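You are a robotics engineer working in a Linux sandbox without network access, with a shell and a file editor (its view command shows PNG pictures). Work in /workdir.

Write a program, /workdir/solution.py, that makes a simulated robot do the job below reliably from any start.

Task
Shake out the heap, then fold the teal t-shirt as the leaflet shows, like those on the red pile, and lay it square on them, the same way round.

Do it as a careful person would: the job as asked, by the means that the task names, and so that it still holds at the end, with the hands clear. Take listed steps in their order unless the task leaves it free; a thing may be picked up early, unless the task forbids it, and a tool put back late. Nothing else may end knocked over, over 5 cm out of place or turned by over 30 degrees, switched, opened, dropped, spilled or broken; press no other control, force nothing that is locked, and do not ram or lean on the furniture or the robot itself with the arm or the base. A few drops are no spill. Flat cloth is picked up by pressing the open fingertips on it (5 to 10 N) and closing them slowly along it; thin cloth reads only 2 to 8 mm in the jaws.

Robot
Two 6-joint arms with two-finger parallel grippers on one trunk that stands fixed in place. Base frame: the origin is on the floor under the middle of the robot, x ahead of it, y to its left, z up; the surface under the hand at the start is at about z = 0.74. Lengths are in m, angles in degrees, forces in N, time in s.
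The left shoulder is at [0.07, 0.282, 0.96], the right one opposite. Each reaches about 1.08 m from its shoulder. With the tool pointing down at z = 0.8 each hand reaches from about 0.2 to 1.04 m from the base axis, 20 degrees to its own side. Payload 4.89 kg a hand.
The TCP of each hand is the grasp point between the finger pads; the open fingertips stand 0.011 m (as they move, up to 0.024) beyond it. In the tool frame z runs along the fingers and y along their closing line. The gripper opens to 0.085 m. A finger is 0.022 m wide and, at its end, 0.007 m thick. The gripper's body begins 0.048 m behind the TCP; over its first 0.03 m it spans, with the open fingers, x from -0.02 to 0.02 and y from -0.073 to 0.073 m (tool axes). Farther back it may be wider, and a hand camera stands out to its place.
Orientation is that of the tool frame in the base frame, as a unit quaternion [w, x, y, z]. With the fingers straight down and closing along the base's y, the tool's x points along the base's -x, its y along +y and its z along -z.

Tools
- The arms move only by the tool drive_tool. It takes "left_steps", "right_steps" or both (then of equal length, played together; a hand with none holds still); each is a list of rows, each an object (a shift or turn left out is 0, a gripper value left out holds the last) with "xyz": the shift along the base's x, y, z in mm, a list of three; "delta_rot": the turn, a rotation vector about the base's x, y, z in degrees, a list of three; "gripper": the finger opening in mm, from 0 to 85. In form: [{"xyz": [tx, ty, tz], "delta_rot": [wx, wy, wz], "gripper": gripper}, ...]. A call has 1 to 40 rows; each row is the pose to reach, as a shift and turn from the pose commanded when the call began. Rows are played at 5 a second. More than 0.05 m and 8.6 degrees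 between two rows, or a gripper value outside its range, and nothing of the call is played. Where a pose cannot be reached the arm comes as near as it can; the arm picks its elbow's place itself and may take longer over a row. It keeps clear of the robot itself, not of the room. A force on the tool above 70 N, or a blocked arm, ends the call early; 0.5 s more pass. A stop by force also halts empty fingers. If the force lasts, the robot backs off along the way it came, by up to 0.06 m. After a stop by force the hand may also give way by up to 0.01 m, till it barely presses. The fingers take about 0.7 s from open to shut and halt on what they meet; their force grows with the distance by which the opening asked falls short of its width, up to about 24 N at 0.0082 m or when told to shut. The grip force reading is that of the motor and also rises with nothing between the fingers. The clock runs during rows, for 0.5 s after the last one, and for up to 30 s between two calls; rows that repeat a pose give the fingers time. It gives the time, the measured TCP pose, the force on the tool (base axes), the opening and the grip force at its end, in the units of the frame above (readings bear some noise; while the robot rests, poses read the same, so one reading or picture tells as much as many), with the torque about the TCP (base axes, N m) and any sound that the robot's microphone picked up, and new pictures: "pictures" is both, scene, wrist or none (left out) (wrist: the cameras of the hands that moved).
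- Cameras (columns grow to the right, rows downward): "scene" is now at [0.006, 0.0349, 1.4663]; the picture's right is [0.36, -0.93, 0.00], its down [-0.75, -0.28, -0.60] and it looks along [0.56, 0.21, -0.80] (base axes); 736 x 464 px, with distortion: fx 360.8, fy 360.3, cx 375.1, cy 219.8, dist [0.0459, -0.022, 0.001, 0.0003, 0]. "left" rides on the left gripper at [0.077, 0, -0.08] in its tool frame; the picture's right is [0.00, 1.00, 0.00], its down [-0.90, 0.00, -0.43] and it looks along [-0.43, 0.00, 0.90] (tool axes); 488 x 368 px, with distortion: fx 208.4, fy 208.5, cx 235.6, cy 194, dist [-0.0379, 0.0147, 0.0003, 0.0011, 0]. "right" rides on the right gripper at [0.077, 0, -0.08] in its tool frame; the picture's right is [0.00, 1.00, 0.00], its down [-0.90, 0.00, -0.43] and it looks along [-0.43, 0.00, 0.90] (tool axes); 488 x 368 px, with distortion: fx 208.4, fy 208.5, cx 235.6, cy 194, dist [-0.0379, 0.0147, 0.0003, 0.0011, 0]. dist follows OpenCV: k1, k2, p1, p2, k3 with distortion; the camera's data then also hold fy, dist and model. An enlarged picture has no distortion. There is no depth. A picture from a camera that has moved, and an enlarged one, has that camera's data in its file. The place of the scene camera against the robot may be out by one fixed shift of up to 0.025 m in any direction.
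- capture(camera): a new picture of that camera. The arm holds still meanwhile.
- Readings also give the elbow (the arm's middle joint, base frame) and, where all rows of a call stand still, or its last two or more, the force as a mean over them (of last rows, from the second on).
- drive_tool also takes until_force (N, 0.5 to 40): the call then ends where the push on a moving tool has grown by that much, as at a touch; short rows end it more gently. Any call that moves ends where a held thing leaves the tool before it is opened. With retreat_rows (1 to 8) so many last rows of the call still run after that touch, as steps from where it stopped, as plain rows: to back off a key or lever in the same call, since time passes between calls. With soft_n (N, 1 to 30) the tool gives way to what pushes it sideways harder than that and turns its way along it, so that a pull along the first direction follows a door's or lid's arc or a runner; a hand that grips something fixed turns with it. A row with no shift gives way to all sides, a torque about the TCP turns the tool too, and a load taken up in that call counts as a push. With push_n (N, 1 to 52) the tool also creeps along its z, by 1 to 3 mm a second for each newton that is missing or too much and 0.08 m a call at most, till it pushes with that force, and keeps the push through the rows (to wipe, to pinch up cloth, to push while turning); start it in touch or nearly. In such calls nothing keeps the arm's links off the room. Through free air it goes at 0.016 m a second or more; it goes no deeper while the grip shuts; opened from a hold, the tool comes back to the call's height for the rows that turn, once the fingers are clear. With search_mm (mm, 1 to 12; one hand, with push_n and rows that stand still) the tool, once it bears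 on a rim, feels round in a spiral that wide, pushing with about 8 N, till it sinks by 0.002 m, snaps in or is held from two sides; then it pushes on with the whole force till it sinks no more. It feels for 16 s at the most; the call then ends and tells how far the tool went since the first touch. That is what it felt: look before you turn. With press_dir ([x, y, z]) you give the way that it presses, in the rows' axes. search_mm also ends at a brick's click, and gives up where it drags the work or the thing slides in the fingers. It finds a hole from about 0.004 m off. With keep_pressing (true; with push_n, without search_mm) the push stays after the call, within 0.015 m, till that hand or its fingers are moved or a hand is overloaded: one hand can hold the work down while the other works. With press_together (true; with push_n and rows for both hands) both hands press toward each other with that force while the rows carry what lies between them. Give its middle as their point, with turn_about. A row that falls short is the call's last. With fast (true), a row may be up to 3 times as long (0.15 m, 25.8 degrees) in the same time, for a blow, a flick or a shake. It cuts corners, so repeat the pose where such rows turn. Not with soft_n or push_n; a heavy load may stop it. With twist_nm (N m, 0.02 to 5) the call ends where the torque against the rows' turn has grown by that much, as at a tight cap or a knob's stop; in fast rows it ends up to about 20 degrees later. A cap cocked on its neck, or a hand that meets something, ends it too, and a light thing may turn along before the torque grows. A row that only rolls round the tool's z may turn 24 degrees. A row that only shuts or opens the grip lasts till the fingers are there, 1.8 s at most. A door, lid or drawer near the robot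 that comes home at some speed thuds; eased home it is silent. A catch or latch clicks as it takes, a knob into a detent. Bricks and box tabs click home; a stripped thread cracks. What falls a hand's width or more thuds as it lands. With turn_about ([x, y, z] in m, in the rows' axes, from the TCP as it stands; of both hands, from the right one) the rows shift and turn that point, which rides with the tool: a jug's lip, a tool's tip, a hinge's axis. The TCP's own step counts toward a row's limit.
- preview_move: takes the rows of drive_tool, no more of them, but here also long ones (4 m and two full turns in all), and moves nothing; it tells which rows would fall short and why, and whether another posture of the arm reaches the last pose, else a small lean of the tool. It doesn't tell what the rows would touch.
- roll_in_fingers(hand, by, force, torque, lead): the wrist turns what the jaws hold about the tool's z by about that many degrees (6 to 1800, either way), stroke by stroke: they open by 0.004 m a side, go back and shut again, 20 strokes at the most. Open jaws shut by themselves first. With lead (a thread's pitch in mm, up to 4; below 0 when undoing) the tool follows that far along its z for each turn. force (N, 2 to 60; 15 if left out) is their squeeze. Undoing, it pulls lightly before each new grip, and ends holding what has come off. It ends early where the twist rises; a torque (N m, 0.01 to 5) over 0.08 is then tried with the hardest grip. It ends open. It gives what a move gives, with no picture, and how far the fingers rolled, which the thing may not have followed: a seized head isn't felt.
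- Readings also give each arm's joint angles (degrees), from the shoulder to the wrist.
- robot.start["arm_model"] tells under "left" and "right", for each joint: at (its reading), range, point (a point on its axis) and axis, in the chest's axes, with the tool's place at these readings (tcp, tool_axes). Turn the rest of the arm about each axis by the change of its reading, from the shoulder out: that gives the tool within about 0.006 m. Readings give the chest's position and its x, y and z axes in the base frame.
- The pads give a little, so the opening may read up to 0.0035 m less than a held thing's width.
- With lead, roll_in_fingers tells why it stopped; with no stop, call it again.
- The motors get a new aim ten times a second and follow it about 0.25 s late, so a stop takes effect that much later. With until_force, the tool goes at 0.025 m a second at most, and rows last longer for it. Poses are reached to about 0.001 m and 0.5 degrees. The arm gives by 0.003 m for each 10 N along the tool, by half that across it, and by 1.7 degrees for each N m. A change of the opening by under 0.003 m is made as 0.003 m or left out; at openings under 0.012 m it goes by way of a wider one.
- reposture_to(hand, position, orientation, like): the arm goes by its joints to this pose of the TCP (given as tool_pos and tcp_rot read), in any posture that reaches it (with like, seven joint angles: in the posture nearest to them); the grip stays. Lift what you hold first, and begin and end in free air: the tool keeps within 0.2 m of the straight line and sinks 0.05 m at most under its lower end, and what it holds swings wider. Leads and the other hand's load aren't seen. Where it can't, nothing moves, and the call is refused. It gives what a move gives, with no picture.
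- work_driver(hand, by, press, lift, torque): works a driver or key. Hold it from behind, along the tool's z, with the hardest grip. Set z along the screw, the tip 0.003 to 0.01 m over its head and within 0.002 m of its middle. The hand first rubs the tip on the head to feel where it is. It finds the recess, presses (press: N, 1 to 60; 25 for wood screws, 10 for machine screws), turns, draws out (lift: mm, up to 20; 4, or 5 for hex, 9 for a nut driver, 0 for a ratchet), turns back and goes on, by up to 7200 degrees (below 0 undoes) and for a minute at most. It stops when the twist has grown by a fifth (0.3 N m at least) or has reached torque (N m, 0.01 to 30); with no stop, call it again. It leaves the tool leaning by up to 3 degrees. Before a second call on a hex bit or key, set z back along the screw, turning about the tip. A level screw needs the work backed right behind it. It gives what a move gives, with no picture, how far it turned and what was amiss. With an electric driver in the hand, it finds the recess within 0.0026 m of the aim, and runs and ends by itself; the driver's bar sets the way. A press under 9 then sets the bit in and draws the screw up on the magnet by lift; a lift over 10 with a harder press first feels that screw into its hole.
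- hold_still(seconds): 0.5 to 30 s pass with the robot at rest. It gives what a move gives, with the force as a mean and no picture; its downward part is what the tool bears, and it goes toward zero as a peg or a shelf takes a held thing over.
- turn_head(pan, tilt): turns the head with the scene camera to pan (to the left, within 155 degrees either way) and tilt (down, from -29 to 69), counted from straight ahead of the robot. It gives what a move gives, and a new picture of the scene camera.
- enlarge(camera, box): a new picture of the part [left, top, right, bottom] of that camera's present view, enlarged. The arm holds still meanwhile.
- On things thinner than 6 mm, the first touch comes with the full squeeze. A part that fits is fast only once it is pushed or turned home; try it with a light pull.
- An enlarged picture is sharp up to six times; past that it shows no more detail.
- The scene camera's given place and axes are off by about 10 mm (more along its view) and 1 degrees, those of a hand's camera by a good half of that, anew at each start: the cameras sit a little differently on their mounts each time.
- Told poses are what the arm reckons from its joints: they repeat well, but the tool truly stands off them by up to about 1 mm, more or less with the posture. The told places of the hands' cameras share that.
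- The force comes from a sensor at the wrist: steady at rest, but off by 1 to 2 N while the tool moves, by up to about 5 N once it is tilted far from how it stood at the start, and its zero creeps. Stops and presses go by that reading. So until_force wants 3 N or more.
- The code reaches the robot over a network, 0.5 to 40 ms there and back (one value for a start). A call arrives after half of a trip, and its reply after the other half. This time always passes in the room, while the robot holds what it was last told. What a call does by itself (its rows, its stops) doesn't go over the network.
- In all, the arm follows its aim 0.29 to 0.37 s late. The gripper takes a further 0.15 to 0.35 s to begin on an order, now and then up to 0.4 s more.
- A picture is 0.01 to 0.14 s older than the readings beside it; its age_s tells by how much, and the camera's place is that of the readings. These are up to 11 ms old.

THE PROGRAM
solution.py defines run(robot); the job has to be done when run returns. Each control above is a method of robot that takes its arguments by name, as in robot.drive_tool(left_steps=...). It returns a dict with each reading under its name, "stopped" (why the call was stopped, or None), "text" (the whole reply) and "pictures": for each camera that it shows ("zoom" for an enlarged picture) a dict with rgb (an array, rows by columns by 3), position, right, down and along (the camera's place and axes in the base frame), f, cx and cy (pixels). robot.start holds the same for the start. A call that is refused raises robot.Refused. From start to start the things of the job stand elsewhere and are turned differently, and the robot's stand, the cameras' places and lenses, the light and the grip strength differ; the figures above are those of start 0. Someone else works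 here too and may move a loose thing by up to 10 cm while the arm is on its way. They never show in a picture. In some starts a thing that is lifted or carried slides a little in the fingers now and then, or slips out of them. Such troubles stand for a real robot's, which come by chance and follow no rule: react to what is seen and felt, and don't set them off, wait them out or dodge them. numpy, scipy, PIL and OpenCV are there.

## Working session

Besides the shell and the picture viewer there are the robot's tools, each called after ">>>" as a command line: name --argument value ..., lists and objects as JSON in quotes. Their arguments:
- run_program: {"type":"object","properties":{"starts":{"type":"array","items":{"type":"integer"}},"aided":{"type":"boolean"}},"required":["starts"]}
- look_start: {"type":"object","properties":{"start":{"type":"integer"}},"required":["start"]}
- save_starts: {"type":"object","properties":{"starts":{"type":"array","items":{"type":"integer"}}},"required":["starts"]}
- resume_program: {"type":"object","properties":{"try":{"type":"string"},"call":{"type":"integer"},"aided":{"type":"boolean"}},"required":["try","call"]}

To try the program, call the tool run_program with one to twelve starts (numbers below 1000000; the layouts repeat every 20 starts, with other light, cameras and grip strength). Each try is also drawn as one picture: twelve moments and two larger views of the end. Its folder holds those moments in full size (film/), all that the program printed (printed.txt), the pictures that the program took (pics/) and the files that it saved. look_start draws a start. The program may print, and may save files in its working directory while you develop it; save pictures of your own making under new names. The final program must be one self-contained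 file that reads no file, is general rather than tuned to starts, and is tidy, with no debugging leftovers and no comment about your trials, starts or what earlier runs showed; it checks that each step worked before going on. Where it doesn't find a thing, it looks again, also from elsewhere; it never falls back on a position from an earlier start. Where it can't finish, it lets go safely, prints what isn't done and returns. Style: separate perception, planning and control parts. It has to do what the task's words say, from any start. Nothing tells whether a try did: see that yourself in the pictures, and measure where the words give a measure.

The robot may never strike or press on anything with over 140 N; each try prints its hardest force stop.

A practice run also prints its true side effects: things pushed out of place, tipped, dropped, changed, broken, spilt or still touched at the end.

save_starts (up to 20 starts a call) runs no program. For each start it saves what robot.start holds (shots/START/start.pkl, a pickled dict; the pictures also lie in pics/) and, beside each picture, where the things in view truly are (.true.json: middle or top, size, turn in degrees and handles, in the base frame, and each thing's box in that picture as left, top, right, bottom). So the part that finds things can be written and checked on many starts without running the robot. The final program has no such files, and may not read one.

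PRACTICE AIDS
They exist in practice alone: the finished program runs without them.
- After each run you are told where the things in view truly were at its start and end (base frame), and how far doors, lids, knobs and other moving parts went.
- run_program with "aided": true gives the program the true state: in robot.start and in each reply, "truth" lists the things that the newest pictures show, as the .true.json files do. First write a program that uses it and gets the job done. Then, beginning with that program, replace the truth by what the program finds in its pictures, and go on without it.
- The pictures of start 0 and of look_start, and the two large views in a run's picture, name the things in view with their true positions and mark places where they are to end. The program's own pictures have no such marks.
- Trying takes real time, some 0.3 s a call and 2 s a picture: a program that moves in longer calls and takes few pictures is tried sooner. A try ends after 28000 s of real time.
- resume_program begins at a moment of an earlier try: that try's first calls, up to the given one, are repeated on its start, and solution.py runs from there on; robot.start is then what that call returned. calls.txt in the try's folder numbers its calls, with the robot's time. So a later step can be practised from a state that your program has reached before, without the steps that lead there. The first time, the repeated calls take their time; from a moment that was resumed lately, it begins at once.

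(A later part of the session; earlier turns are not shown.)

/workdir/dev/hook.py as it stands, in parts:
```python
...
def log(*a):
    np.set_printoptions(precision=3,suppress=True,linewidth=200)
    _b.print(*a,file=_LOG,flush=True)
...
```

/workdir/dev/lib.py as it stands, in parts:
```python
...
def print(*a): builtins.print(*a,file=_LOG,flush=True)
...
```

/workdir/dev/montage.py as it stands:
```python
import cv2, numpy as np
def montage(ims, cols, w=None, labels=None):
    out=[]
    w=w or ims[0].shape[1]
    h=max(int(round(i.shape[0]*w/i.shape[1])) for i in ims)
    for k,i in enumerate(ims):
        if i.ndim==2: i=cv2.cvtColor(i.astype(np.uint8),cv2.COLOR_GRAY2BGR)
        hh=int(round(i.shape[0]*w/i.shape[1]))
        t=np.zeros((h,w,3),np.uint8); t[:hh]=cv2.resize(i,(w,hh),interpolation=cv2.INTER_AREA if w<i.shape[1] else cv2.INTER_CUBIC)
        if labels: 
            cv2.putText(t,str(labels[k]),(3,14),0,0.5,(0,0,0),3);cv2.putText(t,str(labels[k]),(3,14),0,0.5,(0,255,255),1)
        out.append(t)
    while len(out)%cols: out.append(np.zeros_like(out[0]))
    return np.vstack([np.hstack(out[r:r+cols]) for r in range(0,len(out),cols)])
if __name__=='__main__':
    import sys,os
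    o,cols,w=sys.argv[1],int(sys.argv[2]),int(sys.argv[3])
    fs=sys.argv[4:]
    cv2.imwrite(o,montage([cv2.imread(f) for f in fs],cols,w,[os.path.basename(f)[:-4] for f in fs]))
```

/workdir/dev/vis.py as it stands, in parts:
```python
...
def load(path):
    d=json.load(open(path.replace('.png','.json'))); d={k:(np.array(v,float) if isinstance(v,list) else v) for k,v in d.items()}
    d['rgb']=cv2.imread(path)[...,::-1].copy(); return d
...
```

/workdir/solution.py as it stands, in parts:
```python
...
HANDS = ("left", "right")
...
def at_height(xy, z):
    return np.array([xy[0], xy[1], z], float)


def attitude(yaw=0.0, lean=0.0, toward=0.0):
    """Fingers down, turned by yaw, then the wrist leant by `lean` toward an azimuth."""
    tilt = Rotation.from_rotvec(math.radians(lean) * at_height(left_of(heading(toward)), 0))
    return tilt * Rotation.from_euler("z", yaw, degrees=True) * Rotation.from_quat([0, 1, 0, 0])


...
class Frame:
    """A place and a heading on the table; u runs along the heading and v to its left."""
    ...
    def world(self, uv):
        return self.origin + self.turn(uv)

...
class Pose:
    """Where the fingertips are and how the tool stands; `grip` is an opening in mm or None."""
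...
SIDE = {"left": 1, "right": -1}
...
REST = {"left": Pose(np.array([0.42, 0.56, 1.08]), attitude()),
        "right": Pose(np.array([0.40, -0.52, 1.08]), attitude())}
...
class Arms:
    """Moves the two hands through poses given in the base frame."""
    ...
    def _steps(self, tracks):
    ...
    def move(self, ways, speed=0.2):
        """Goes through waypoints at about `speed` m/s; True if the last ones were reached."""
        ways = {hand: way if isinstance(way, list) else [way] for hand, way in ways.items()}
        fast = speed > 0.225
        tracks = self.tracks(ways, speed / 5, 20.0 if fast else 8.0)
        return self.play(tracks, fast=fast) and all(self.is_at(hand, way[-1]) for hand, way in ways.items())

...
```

View /workdir/v/a.png

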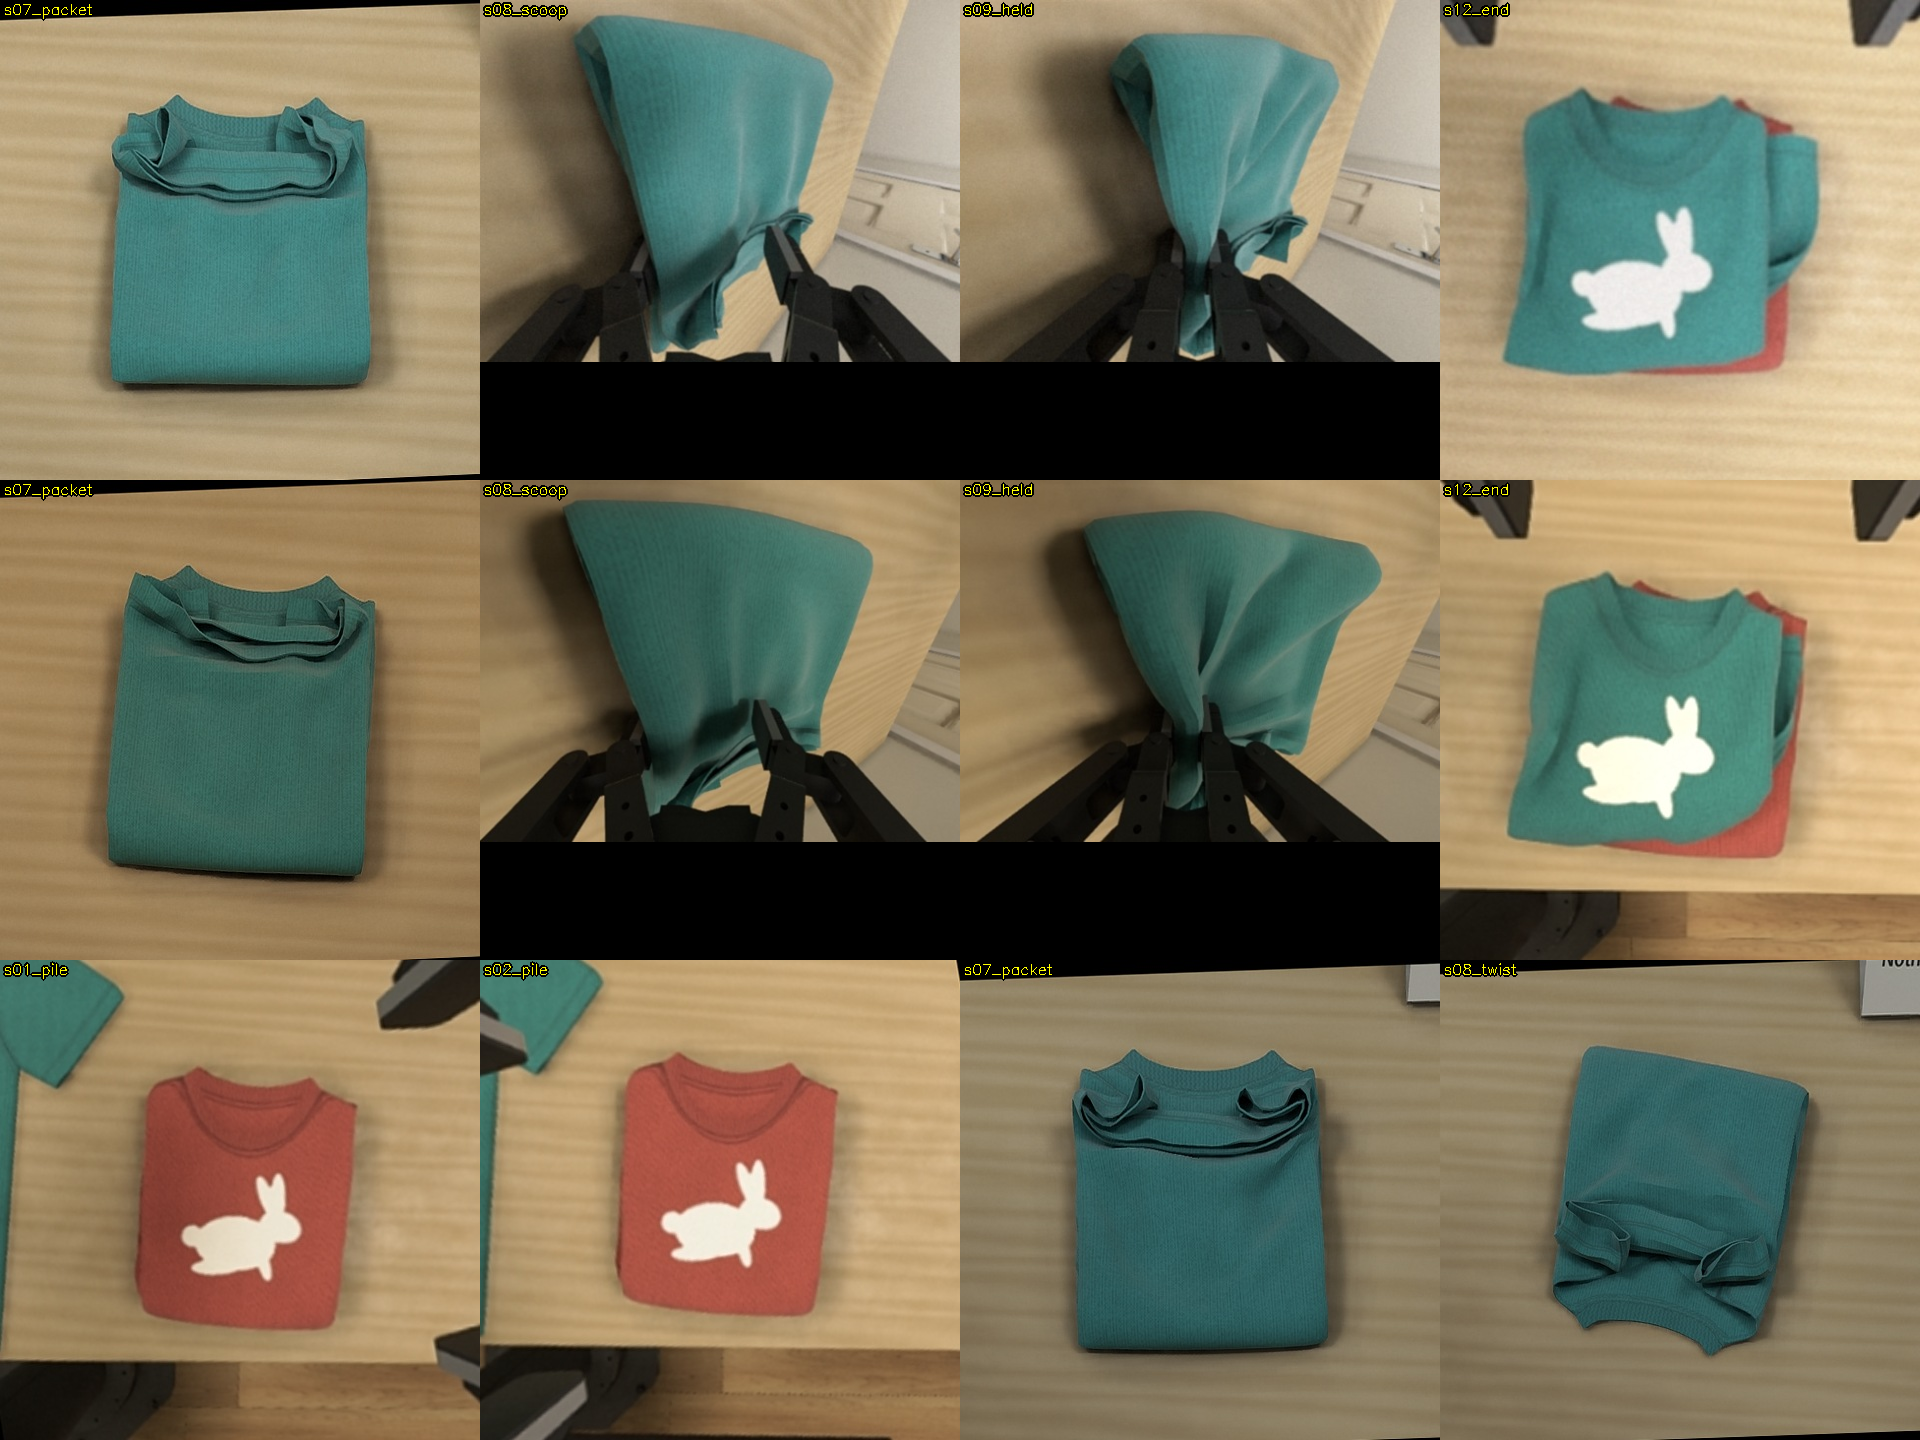

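```bash
cd /workdir && for s in 0 2; do tail -n +17 runs/006_start$s/log.txt | cut -c1-270; done; tail -3 runs/006_start7/log.txt | cut -c1-200; for s in 12 19; do tail -1 runs/006_start$s/log.txt | cut -c1-300; done; rm -f v/a.png; python dev/montage.py v/a.png 4 400 runs/006_start0/s0*.jpg runs/006_start2/s0*.jpg runs/006_start7/s0*.jpg
```

```text
  #15 capture TRUE [[0.534, 0.305, 0.741], [0.462, 0.296, 0.741], [0.406, 0.399, 0.741], [0.51, 0.224, 0.741]] [0.371, 0.323, 0.745] top 0.851 open 0.2 box [[0.357, 0.345, 0.742], [0.526, 0.201, 0.744], [0.556, 0.25, 0.744], [0.407, 0.418, 0.748]]
  #16 enlarge TRUE [[0.534, 0.305, 0.741], [0.462, 0.296, 0.741], [0.406, 0.399, 0.741], [0.51, 0.224, 0.741]] [0.371, 0.323, 0.745] top 0.851 open 0.2 box [[0.357, 0.345, 0.742], [0.526, 0.201, 0.744], [0.556, 0.25, 0.744], [0.407, 0.418, 0.748]]
  #17 drive t=14.4 r=36 l[0.453, 0.306, 0.904] F[0.1, 0.0, 0.6] o50.4 g0.0
  #18 drive t=15.7 r=61 l[0.455, 0.306, 0.809] F[0.1, 0.6, 0.6] o50.4 g0.2
  #19 drive t=17.8 r=104 l[0.454, 0.306, 0.809] F[-0.1, 0.3, 0.4] o7.6 g16.8
  #20 drive t=20.1 r=145 l[0.502, 0.036, 1.183] F[-0.2, -0.5, -1.0] o7.6 g17.2
  #21 drive t=22.2 r=175 l[0.503, 0.036, 1.185] F[-0.2, 0.4, 0.0] o7.6 g16.4
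  #22 enlarge TRUE [[0.54, 0.063, 1.003], [0.517, 0.029, 1.06], [0.433, 0.105, 0.954], [0.573, 0.044, 0.908]] [0.478, 0.029, 0.916] top 1.193 open 0.13 box [[0.436, 0.002, 1.033], [0.562, -0.044, 0.933], [0.578, 0.082, 0.995], [0.433, 0.118, 0.961]]
  #23 drive t=25.3 r=218 l[0.501, 0.526, 0.794] F[0.0, -0.6, 0.0] o7.6 g17.2
  #24 enlarge TRUE [[0.567, 0.401, 0.752], [0.507, 0.44, 0.749], [0.453, 0.423, 0.741], [0.598, 0.377, 0.741]] [0.466, 0.297, 0.745] top 0.802 open 0.34 box [[0.441, 0.528, 0.749], [0.402, 0.293, 0.752], [0.625, 0.298, 0.759], [0.554, 0.522, 0.78]]
far [0.635 0.304] 0.2590803588659596
  #25 drive t=28.5 r=267 r[0.614, 0.305, 0.869] F[-0.9, -0.4, 0.1] o36.0 g0.2 >> right hand out of reach, approached as far as the arm can: row 10 (row 10: joint 3 at its end (1 is at the shoulder); short by 0.021 m and 1.0 degrees)
  #26 drive t=30.1 r=288 r[0.617, 0.318, 0.794] F[-0.6, -0.2, 0.2] o36.0 g0.1 >> right hand out of reach, approached as far as the arm can: row 4 (row 4: joint 3 at its end (1 is at the shoulder); short by 0.026 m and 0.0 degrees)
  #27 drive t=33.8 r=340 r[0.617, 0.319, 0.768] F[-2.0, -1.4, 8.3] o0.0 g20.0
pinch False [0.0]
  #28 drive t=35.2 r=357 l[0.502, 0.526, 0.794] F[-0.8, 0.0, -0.1] o50.0 g0.0
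  #29 drive t=37.1 r=378 l[0.419, 0.56, 1.104] F[0.2, 0.6, 0.5] o50.0 g0.1
  #30 drive t=38.0 r=388 r[0.61, 0.325, 0.796] F[-0.2, -0.8, 0.0] o0.0 g19.4 >> right hand out of reach, approached as far as the arm can: row 1 (row 1: joint 3 at its end (1 is at the shoulder); short by 0.035 m and 4.0 degrees)
  #15 capture TRUE [[0.332, 0.265, 0.741], [0.404, 0.274, 0.741], [0.46, 0.171, 0.741], [0.356, 0.346, 0.741]] [0.495, 0.247, 0.745] top 0.851 open 0.2 box [[0.31, 0.32, 0.744], [0.459, 0.152, 0.748], [0.509, 0.225, 0.742], [0.34, 0.369, 0.744]]
  #16 enlarge TRUE [[0.332, 0.265, 0.741], [0.404, 0.274, 0.741], [0.46, 0.171, 0.741], [0.356, 0.346, 0.741]] [0.495, 0.247, 0.745] top 0.851 open 0.2 box [[0.31, 0.32, 0.744], [0.459, 0.152, 0.748], [0.509, 0.225, 0.742], [0.34, 0.369, 0.744]]
  #17 drive t=12.9 r=34 l[0.415, 0.266, 0.904] F[0.2, 0.4, -0.7] o49.6 g0.0
  #18 drive t=14.2 r=59 l[0.415, 0.266, 0.809] F[-0.7, 0.1, 0.5] o49.6 g0.3
  #19 drive t=17.3 r=126 l[0.415, 0.266, 0.809] F[-1.1, 0.1, 0.5] o8.0 g16.4
  #20 drive t=19.7 r=166 l[0.454, -0.085, 1.184] F[0.0, -0.4, -0.5] o7.6 g16.6
  #21 drive t=21.8 r=192 l[0.454, -0.084, 1.184] F[-0.2, 0.3, -1.0] o7.6 g16.5
  #22 enlarge TRUE [[0.418, -0.132, 1.009], [0.437, -0.094, 1.06], [0.506, -0.167, 0.953], [0.379, -0.111, 0.911]] [0.462, -0.093, 0.917] top 1.191 open 0.13 box [[0.377, -0.145, 1.001], [0.515, -0.175, 0.971], [0.509, -0.039, 0.931], [0.395, -0.012, 0.924]]
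  #23 drive t=25.3 r=242 l[0.453, 0.477, 0.794] F[0.0, -0.3, 0.2] o7.6 g16.1
  #24 enlarge TRUE [[0.463, 0.33, 0.767], [0.437, 0.392, 0.764], [0.594, 0.315, 0.754], [0.27, 0.269, 0.745]] [0.476, 0.258, 0.742] top 0.801 open 0.38 box [[0.27, 0.374, 0.746], [0.259, 0.272, 0.743], [0.594, 0.315, 0.754], [0.501, 0.491, 0.771]]
far [0.262 0.273] 0.279740638473562
  #25 drive t=27.9 r=281 r[0.28, 0.29, 0.864] F[-1.1, 0.2, 1.0] o36.0 g0.0
  #26 drive t=29.3 r=298 r[0.282, 0.29, 0.769] F[-0.6, 0.0, 0.8] o36.0 g0.0
  #27 drive t=34.4 r=372 r[0.283, 0.291, 0.766] F[-0.2, -1.3, 9.1] o2.8 g24.3
pinch True [2.8]
  #28 drive t=36.5 r=401 l[0.454, 0.478, 0.793] F[-0.9, 0.2, 0.1] o50.4 g0.0
  #29 drive t=38.0 r=418 l[0.42, 0.56, 1.104] F[-0.3, -0.5, 0.6] o50.4 g0.0
  #30 drive t=41.3 r=451 r[0.369, 0.354, 1.102] F[-0.4, 0.0, 0.3] o2.8 g24.2 >> right hand out of reach, approached as far as the arm can: row 8 (row 8: joint 3 at its end (1 is at the shoulder); short by 0.054 m and 0.0 degrees)
  #16 enlarge TRUE [[0.584, 0.156, 0.741], [0.512, 0.147, 0.741], [0.456, 0.249, 0.741], [0.56, 0.074, 0.741]] [0.421, 0.173, 0.745] top 0.851 open 0.2 box [[0.406, 0.195, 0.742], [0.576, 0.052, 0.744
  #17 enlarge TRUE [[0.584, 0.156, 0.741], [0.512, 0.147, 0.741], [0.456, 0.249, 0.741], [0.56, 0.074, 0.741]] [0.421, 0.173, 0.745] top 0.851 open 0.2 box [[0.406, 0.195, 0.742], [0.576, 0.052, 0.744
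far [ 0.956 -1.102] 0.29630799283066683
  #61 enlarge TRUE [[0.538, -0.333, 0.789], [0.52, -0.503, 0.771], [0.451, -0.318, 0.796], [0.448, -0.425, 0.799]] [0.543, -0.383, 0.783] top 0.825 open 0.28 box [[0.365, -0.463, 0.81], [0.521, -0.514, 0.773], [0.539, -0.292, 0.789], [0.352, -0.276, 0.784]]
  #61 enlarge TRUE [[0.485, -0.324, 0.786], [0.467, -0.47, 0.783], [0.43, -0.328, 0.802], [0.405, -0.402, 0.787]] [0.497, -0.375, 0.783] top 0.831 open 0.27 box [[0.333, -0.443, 0.807], [0.468, -0.481, 0.787], [0.498, -0.28, 0.787], [0.309, -0.256, 0.785]]
```

View /workdir/v/a.png

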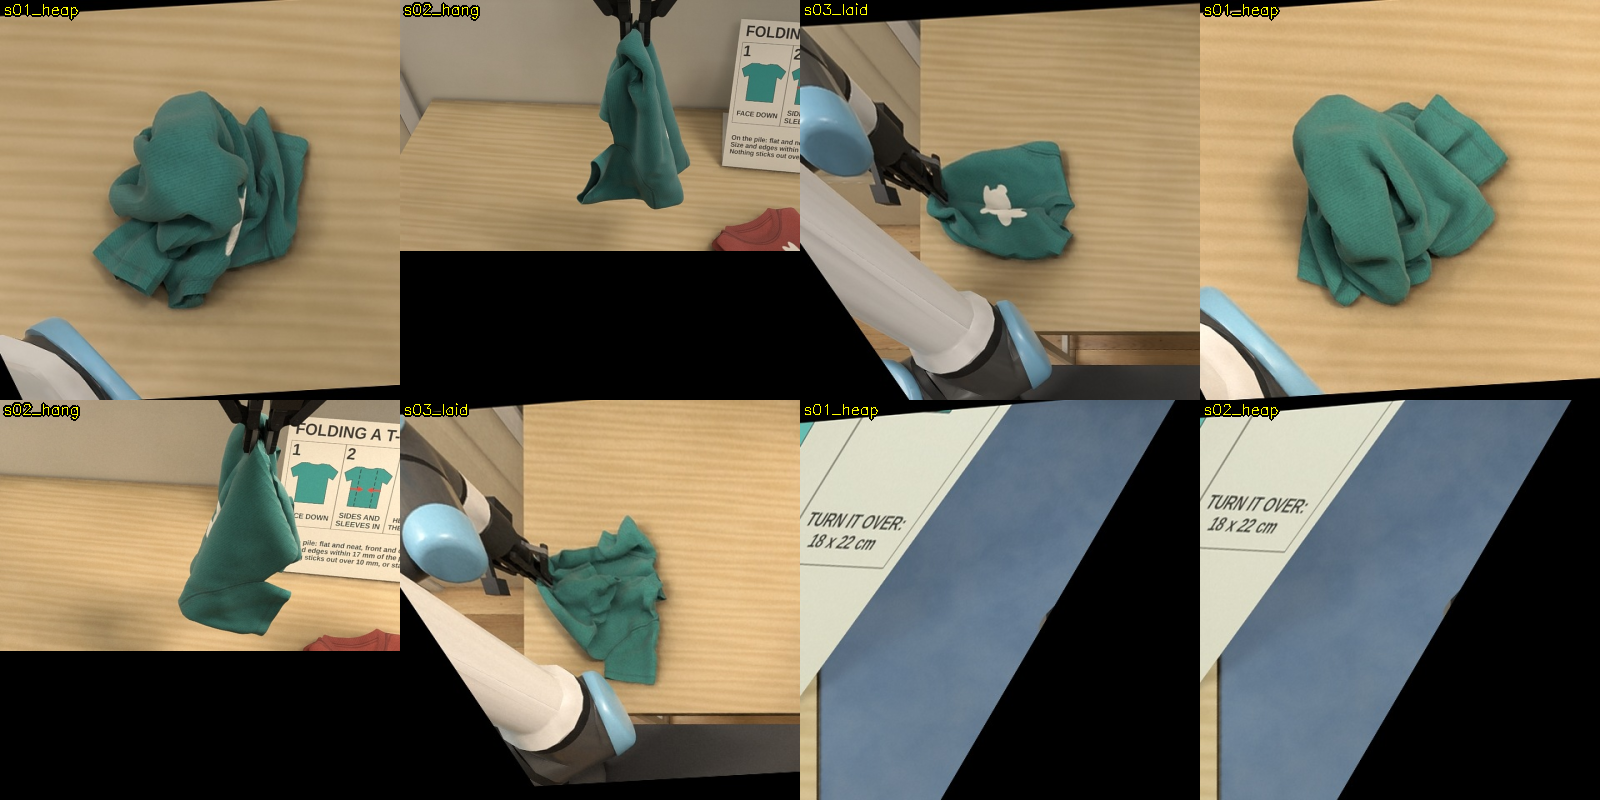

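```bash
cd /workdir && python - <<'E'
import pickle,json,glob,numpy as np
np.set_printoptions(precision=3,suppress=True)
s=pickle.load(open('shots/0/start.pkl','rb'))
print(json.dumps(s['arm_model']['left'])[:1500]); print(s['left_joint angles'],s['left_tool_pos'])
for k in range(20):
    t=json.load(open(glob.glob(f'shots/{k}/pics/*scene.true.json')[0]))
    t=t if isinstance(t,list) else t.get('things',t)
    r=[x for x in t if 'red' in x['name']]
    print(k,[(x.get('middle'),x.get('size'),x.get('yaw',x.get('turn'))) for x in r if x['middle'][2]>0.76] )
print(r[:1])
E
cat dev/t1.py dev/vis.py
```

```text
{"at": [-4.14, 8.83, 0.0, 102.86, 111.72, 90.09, -4.15], "range": [[-170.0, 170.0], [-95.0, 112.0], [0.0, 0.0], [2.0, 164.0], [-66.0, 273.0], [-170.0, 170.0], [-175.0, 175.0]], "point": [[0.06, 0.42, 0.0], [0.07, 0.2824, 0.0], [0.07, 0.2824, 0.0], [0.1256, 0.4177, 0.42], [0.4889, 0.444, 0.2751], [0.4981, 0.3174, 0.2751], [0.5978, 0.3247, 0.1751]], "axis": [[0.0, 0.0, -1.0], [-0.0722, 0.9974, 0.0], [0.0, 0.0, 0.0], [-0.0722, 0.9974, 0.0], [0.0722, -0.9974, 0.0], [0.9974, 0.0722, 0.0005], [-0.0003, -0.0016, 1.0]], "slides": [false, false, false, false, false, false, false], "tcp": [0.5979, 0.325, 0.0331], "tool_axes": [[-1.0, 0.0002, -0.0003], [0.0002, 1.0, 0.0016], [0.0003, 0.0016, -1.0]]}
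[-4.1, 8.8, 0.0, 102.9, 111.7, 90.1, -4.2] [0.5978, 0.3252, 0.9932]
import sys,glob,pickle; sys.path.insert(0,'dev')
exec(''.join(open(f).read() for f in sorted(glob.glob('src/[abc]_*.py'))))
from vis import load
for s in range(20):
    f=glob.glob(f'runs/005_start{s}/pics/001_scene.png') or [f'shots/{s}/pics/000_scene.png']
    v=View(load(f[0])); T=find_table(v); tr=json.load(open(f'shots/{s}/pics/000_scene.true.json'))['things'] if (json:=__import__('json')) else 0
    lf=[t for t in tr if 'leaflet' in t['name']][0]
    o=[b for b in blobs(v,teal_mask(v),0.743,0.005) if T.margin(b.mean(0))>0.05]
    ft=fit_pattern(o[0],pattern(),range(0,360,30)); rb=blobs(v,red_mask(v),0.775,0.005)
    print(s,np.round([T.near,T.far-T.near,T.left,T.left-T.right],3),'leaf',T.leaflet.min(0).round(2),T.leaflet.max(0).round(2),np.round([lf['centre'][0]-.097,lf['centre'][1]+.21],2),len(o),'fit %.1f %.4f %.2f'%(ft.frame.angle,ft.misfit,ft.cover),'print %.4f'%print_area(v,o[0],0.743),[(round(area_of(b),3),round(collar_heading(b)),round(print_area(v,b,0.775),4)) for b in rb],[t['yaw']+90 for t in tr if 'red' in t['name']][:1])
import json, numpy as np, cv2
def load(path):
    d=json.load(open(path.replace('.png','.json'))); d={k:(np.array(v,float) if isinstance(v,list) else v) for k,v in d.items()}
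    d['rgb']=cv2.imread(path)[...,::-1].copy(); return d
def project(pic,P):
    d=np.asarray(P,float)-pic['position']; z=d@pic['along']; x=d@pic['right']/z; y=d@pic['down']/z
    k=pic.get('dist')
    if k is not None:
        r2=x*x+y*y; s=1+k[0]*r2+k[1]*r2*r2+k[4]*r2**3
        x,y=x*s+2*k[2]*x*y+k[3]*(r2+2*x*x),y*s+k[2]*(r2+2*y*y)+2*k[3]*x*y
    return np.stack([pic['cx']+pic['f']*x,pic['cy']+pic.get('fy',pic['f'])*y],-1)
def ortho(pic,x0,x1,y0,y1,z=0.743,res=0.001):
    X,Y=np.meshgrid(np.arange(x1,x0,-res),np.arange(y1,y0,-res),indexing='ij')
    uv=project(pic,np.stack([X,Y,np.full_like(X,z)],-1)).astype(np.float32)
    return cv2.remap(pic['rgb'],uv[...,0],uv[...,1],cv2.INTER_CUBIC)Traceback (most recent call last):
  File "<stdin>", line 9, in <module>
KeyError: 'middle'
```

```bash
cd /workdir && python - <<'E'
import pickle,json,glob,numpy as np
for k in range(20):
    t=json.load(open(f'shots/{k}/pics/000_scene.true.json'))['things']
    r=[x for x in t if 'red' in x['name'] and x['centre'][2]>0.76]
    l=[x for x in t if 'leaflet' in x['name']]
    print(k,[(x['centre'][:2],x.get('size'),x['yaw']+90) for x in r],[x['centre'][:2] for x in l])
E
```

```text
0 [([0.479, -0.232], [0.189, 0.229, 0.021], 30.0)] [[0.818, -0.356]]
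1 [([0.461, -0.497], [0.189, 0.229, 0.021], -13.0)] [[0.868, -0.471]]
2 [([0.378, -0.339], [0.189, 0.229, 0.021], 11.0)] [[0.726, -0.397]]
3 [([0.354, -0.37], [0.189, 0.229, 0.021], -4.0)] [[0.771, -0.389]]
4 [([0.452, -0.239], [0.189, 0.229, 0.021], 31.0)] [[0.812, -0.312]]
5 [([0.46, -0.363], [0.189, 0.229, 0.021], 3.0)] [[0.766, -0.338]]
6 [([0.396, -0.538], [0.189, 0.229, 0.021], 6.0)] [[0.783, -0.426]]
7 [([0.479, -0.402], [0.189, 0.229, 0.021], -23.0)] [[0.761, -0.515]]
8 [([0.363, -0.369], [0.189, 0.229, 0.021], -1.0)] [[0.78, -0.375]]
9 [([0.43, -0.471], [0.189, 0.229, 0.021], -27.0)] [[0.756, -0.419]]
10 [([0.364, -0.341], [0.189, 0.229, 0.021], -5.0)] [[0.768, -0.398]]
11 [([0.41, -0.237], [0.189, 0.229, 0.021], -18.0)] [[0.731, -0.302]]
12 [([0.448, -0.404], [0.189, 0.229, 0.021], -1.0)] [[0.771, -0.385]]
13 [([0.389, -0.342], [0.189, 0.229, 0.021], 20.0)] [[0.797, -0.307]]
14 [([0.538, -0.348], [0.189, 0.229, 0.021], 17.0)] [[0.837, -0.371]]
15 [([0.411, -0.362], [0.189, 0.229, 0.021], -9.0)] [[0.749, -0.272]]
16 [([0.453, -0.395], [0.189, 0.229, 0.021], 25.0)] [[0.757, -0.397]]
17 [([0.56, -0.374], [0.189, 0.229, 0.021], 30.0)] [[0.84, -0.349]]
18 [([0.365, -0.373], [0.189, 0.229, 0.021], -16.0)] [[0.783, -0.376]]
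19 [([0.401, -0.394], [0.189, 0.229, 0.021], -4.0)] [[0.812, -0.453]]
```

```bash
cd /workdir && cat > dev/p1.py <<'E'
def run(robot):
    A=Arms(robot); A.move(dict(REST),speed=0.6); first=True
    def pv(tag,ways):
        r=robot.preview_move(**A._steps(ways)); log(tag,r['text'][:330].replace('\n',' | '))
        return r
    for yc in(0.0,0.12):
      for x in(0.24,0.28,0.32,0.36,0.42,0.8):
        for lean in(45,):
            W={h:[Pose(np.array([0.5,yc+s*0.1,0.9]),attitude(-90*s)),Pose(np.array([0.5,yc+s*0.1,0.9]),attitude(-179*s,lean,90*s)),Pose(np.array([x,yc+s*0.1,0.76]),attitude(-179*s,lean,90*s))] for h,s in SIDE.items()}
            r=pv((yc,x,lean),W)
            if first: log({k:v for k,v in r.items() if k!='text'}); first=False
    for c,a in(((0.354,-0.37),-4),((0.461,-0.497),-13),((0.396,-0.538),6),((0.43,-0.471),-27),((0.56,-0.374),30),((0.41,-0.237),-18),((0.365,-0.373),-16)):
        F=Frame(np.array(c),a)
        two=lambda u,z,roll:{h:Pose(at_height(F.world([u,s*0.06]),z),attitude(a-roll*s,50,a+90*s)) for h,s in SIDE.items()}
        K=[{h:Pose(np.array([0.5,s*0.06,1.0]),attitude(-90*s,50,90*s)) for h,s in SIDE.items()},two(-0.09,1.02,90),two(0.0,0.93,60),two(0.085,0.81,0)]
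        pv(c,{h:[k[h] for k in K] for h in HANDS})
    for x in(0.24,0.27,0.3,0.35):
        for lean in(0,20): pv(('near',x,lean),{'right':[Pose(np.array([x,-0.37,0.81]),attitude(-90,lean,180))]})
E
cat src/[a-e]_*.py dev/hook.py dev/p1.py > solution.py
```

```text
(no output)
```

>>> run_program --starts '[3]' --aided true

```text
start 3: the program ran to its end; ended at 2 s after 28 calls; force stops 0; side effects: none; picture: runs/007_start3/film.png
truly, at the start (base frame, m): teal t-shirt middle [0.46, 0.047, 0.742], its own corners (two of the hem, then the upper outer ends) [[0.23, -0.121, 0.742], [0.227, 0.212, 0.742], [0.573, 0.3, 0.743], [0.577, -0.205, 0.743]], the middle of its top edge [0.663, 0.048, 0.742], 100% lying open; t-shirt leaflet middle [0.771, -0.389, 0.873], turned -95.0 degrees; folded red t-shirt middle [0.354, -0.37, 0.771], turned -94.0 degrees; folded red t-shirt middle [0.364, -0.371, 0.75], turned -96.0 degrees
truly, at the end (base frame, m): teal t-shirt middle [0.46, 0.047, 0.742], its own corners (two of the hem, then the upper outer ends) [[0.23, -0.121, 0.742], [0.227, 0.212, 0.742], [0.573, 0.3, 0.743], [0.577, -0.205, 0.743]], the middle of its top edge [0.663, 0.048, 0.742], 100% lying open; folded red t-shirt middle [0.354, -0.37, 0.771], turned -94.0 degrees; folded red t-shirt middle [0.364, -0.371, 0.75], turned -96.0 degrees
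```

```bash
cd /workdir && cat runs/007_start3/log.txt
```

```text
(0.0, 0.24, 45) left hand would fall short: row 3 (row 3: joint 6 at its end (1 is at the shoulder); short by 0.283 m and 2.0 degrees; another posture of the arm reaches the last pose) | right hand would fall short: row 3 (row 3: joint 6 at its end (1 is at the shoulder); short by 0.283 m and 2.0 degrees; another posture of the arm reaches the la
{'stopped': None, 'left hand would fall short': 'row 3 (row 3: joint 6 at its end (1 is at the shoulder); short by 0.283 m and 2.0 degrees; another posture of the arm reaches the last pose)', 'right hand would fall short': 'row 3 (row 3: joint 6 at its end (1 is at the shoulder); short by 0.283 m and 2.0 degrees; another posture of the arm reaches the last pose)', 'truth': [{'name': 'teal t-shirt', 'centre': [0.46, 0.047, 0.742], 'corners': [[0.227, 0.212, 0.742], [0.23, -0.121, 0.742], [0.577, -0.205, 0.743], [0.573, 0.3, 0.743]], 'top_z': 0.748, 'own_corners': [[0.23, -0.121, 0.742], [0.227, 0.212, 0.742], [0.573, 0.3, 0.743], [0.577, -0.205, 0.743]], 'lies_open': 1.0, 'neck': [0.663, 0.048, 0.742]}, {'name': 'folded red t-shirt', 'centre': [0.354, -0.37, 0.771], 'size': [0.189, 0.229, 0.021], 'yaw': -94.0, 'tilt': 0, 'foot_top_z': [0.761, 0.782]}, {'name': 'folded red t-shirt', 'centre': [0.364, -0.371, 0.75], 'size': [0.189, 0.229, 0.021], 'yaw': -96.0, 'tilt': 0, 'foot_top_z': [0.738, 0.762]}], 'pictures': {}}
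(0.0, 0.28, 45) left hand would fall short: row 3 (row 3: joint 6 at its end (1 is at the shoulder); short by 0.25 m and 2.0 degrees; another posture of the arm reaches the last pose) | right hand would fall short: row 3 (row 3: joint 6 at its end (1 is at the shoulder); short by 0.25 m and 2.0 degrees; another posture of the arm reaches the last
(0.0, 0.32, 45) left hand would fall short: row 3 (row 3: joint 6 at its end (1 is at the shoulder); short by 0.217 m and 2.0 degrees; another posture of the arm reaches the last pose) | right hand would fall short: row 3 (row 3: joint 6 at its end (1 is at the shoulder); short by 0.217 m and 2.0 degrees; another posture of the arm reaches the la
(0.0, 0.36, 45) left hand would fall short: row 3 (row 3: joint 6 at its end (1 is at the shoulder); short by 0.186 m and 2.0 degrees; another posture of the arm reaches the last pose) | right hand would fall short: row 3 (row 3: joint 6 at its end (1 is at the shoulder); short by 0.186 m and 2.0 degrees; another posture of the arm reaches the la
(0.0, 0.42, 45) left hand would fall short: row 3 (row 3: joint 6 at its end (1 is at the shoulder); short by 0.151 m and 2.0 degrees; another posture of the arm reaches the last pose) | right hand would fall short: row 3 (row 3: joint 6 at its end (1 is at the shoulder); short by 0.151 m and 2.0 degrees; another posture of the arm reaches the la
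(0.0, 0.8, 45) left hand would fall short: row 3 (row 3: joint 6 at its end (1 is at the shoulder); short by 0.319 m and 2.0 degrees; no clear posture reaches the last pose from here; it does with the tool turned by [15.0, 0.0, 0.0] degrees about the base axes) | right hand would fall short: row 3 (row 3: joint 6 at its end (1 is at the shoulder
(0.12, 0.24, 45) left hand would fall short: row 2, 3 (row 2: joint 6 at its end (1 is at the shoulder); short by 0.005 m and 18.0 degrees; no clear posture reaches the last pose from here; it does with the tool turned by [10.0, 8.0, -8.0] degrees about the base axes)
(0.12, 0.28, 45) left hand would fall short: row 2, 3 (row 2: joint 6 at its end (1 is at the shoulder); short by 0.005 m and 18.0 degrees; another posture of the arm reaches the last pose)
(0.12, 0.32, 45) left hand would fall short: row 2, 3 (row 2: joint 6 at its end (1 is at the shoulder); short by 0.005 m and 18.0 degrees; no clear posture reaches the last pose from here; it does with the tool turned by [11.0, -7.0, 7.0] degrees about the base axes)
(0.12, 0.36, 45) left hand would fall short: row 2, 3 (row 2: joint 6 at its end (1 is at the shoulder); short by 0.005 m and 18.0 degrees; another posture of the arm reaches the last pose)
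(0.12, 0.42, 45) left hand would fall short: row 2, 3 (row 2: joint 6 at its end (1 is at the shoulder); short by 0.005 m and 18.0 degrees; another posture of the arm reaches the last pose)
(0.12, 0.8, 45) left hand would fall short: row 2, 3 (row 2: joint 6 at its end (1 is at the shoulder); short by 0.005 m and 18.0 degrees; another posture of the arm reaches the last pose)
(0.354, -0.37) left hand would fall short: row 2, 3 (row 2: the arm would meet the other arm; short by 0.021 m and 0.0 degrees; another posture of the arm reaches the last pose) | right hand would fall short: row 2 (row 2: the arm would meet the robot's body; short by 0.059 m and 0.0 degrees; another posture of the arm reaches the last pose)
(0.461, -0.497) every row is in reach
(0.396, -0.538) left hand would fall short: row 2 (row 2: the arm would meet the other arm; short by 0.105 m and 1.0 degrees; another posture of the arm reaches the last pose) | right hand would fall short: row 2 (row 2: the arm would meet the other arm; short by 0.086 m and 1.0 degrees; another posture of the arm reaches the last pose)
(0.43, -0.471) every row is in reach
(0.56, -0.374) every row is in reach
(0.41, -0.237) every row is in reach
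(0.365, -0.373) right hand would fall short: row 2, 3 (row 2: the arm would meet the robot's body; short by 0.082 m and 3.0 degrees; another posture of the arm reaches the last pose)
('near', 0.24, 0) right hand would fall short: row 1 (row 1: the arm would meet the robot's body; short by 0.039 m and 10.0 degrees; no clear posture reaches the last pose from here; it does with the tool turned by [0.0, 15.0, 0.0] degrees about the base axes)
('near', 0.24, 20) right hand would fall short: row 1 (row 1: the arm would meet the robot's body; short by 0.16 m and 41.0 degrees; no clear posture reaches the last pose from here; it does with the tool turned by [-28.0, 0.0, -10.0] degrees about the base axes)
('near', 0.27, 0) right hand would fall short: row 1 (row 1: the arm would meet the robot's body; short by 0.022 m and 6.0 degrees; no clear posture reaches the last pose from here; it does with the tool turned by [0.0, 15.0, 0.0] degrees about the base axes)
('near', 0.27, 20) right hand would fall short: row 1 (row 1: the arm would meet the robot's body; short by 0.131 m and 35.0 degrees; no clear posture reaches the last pose from here; it does with the tool turned by [0.0, 15.0, 0.0] degrees about the base axes)
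('near', 0.3, 0) every row is in reach
('near', 0.3, 20) right hand would fall short: row 1 (row 1: the arm would meet the robot's body; short by 0.092 m and 26.0 degrees; no clear posture reaches the last pose from here; it does with the tool turned by [-14.0, 0.0, -5.0] degrees about the base axes)
('near', 0.35, 0) every row is in reach
('near', 0.35, 20) right hand would fall short: row 1 (row 1: the arm would meet the robot's body; short by 0.056 m and 16.0 degrees; another posture of the arm reaches the last pose)
```

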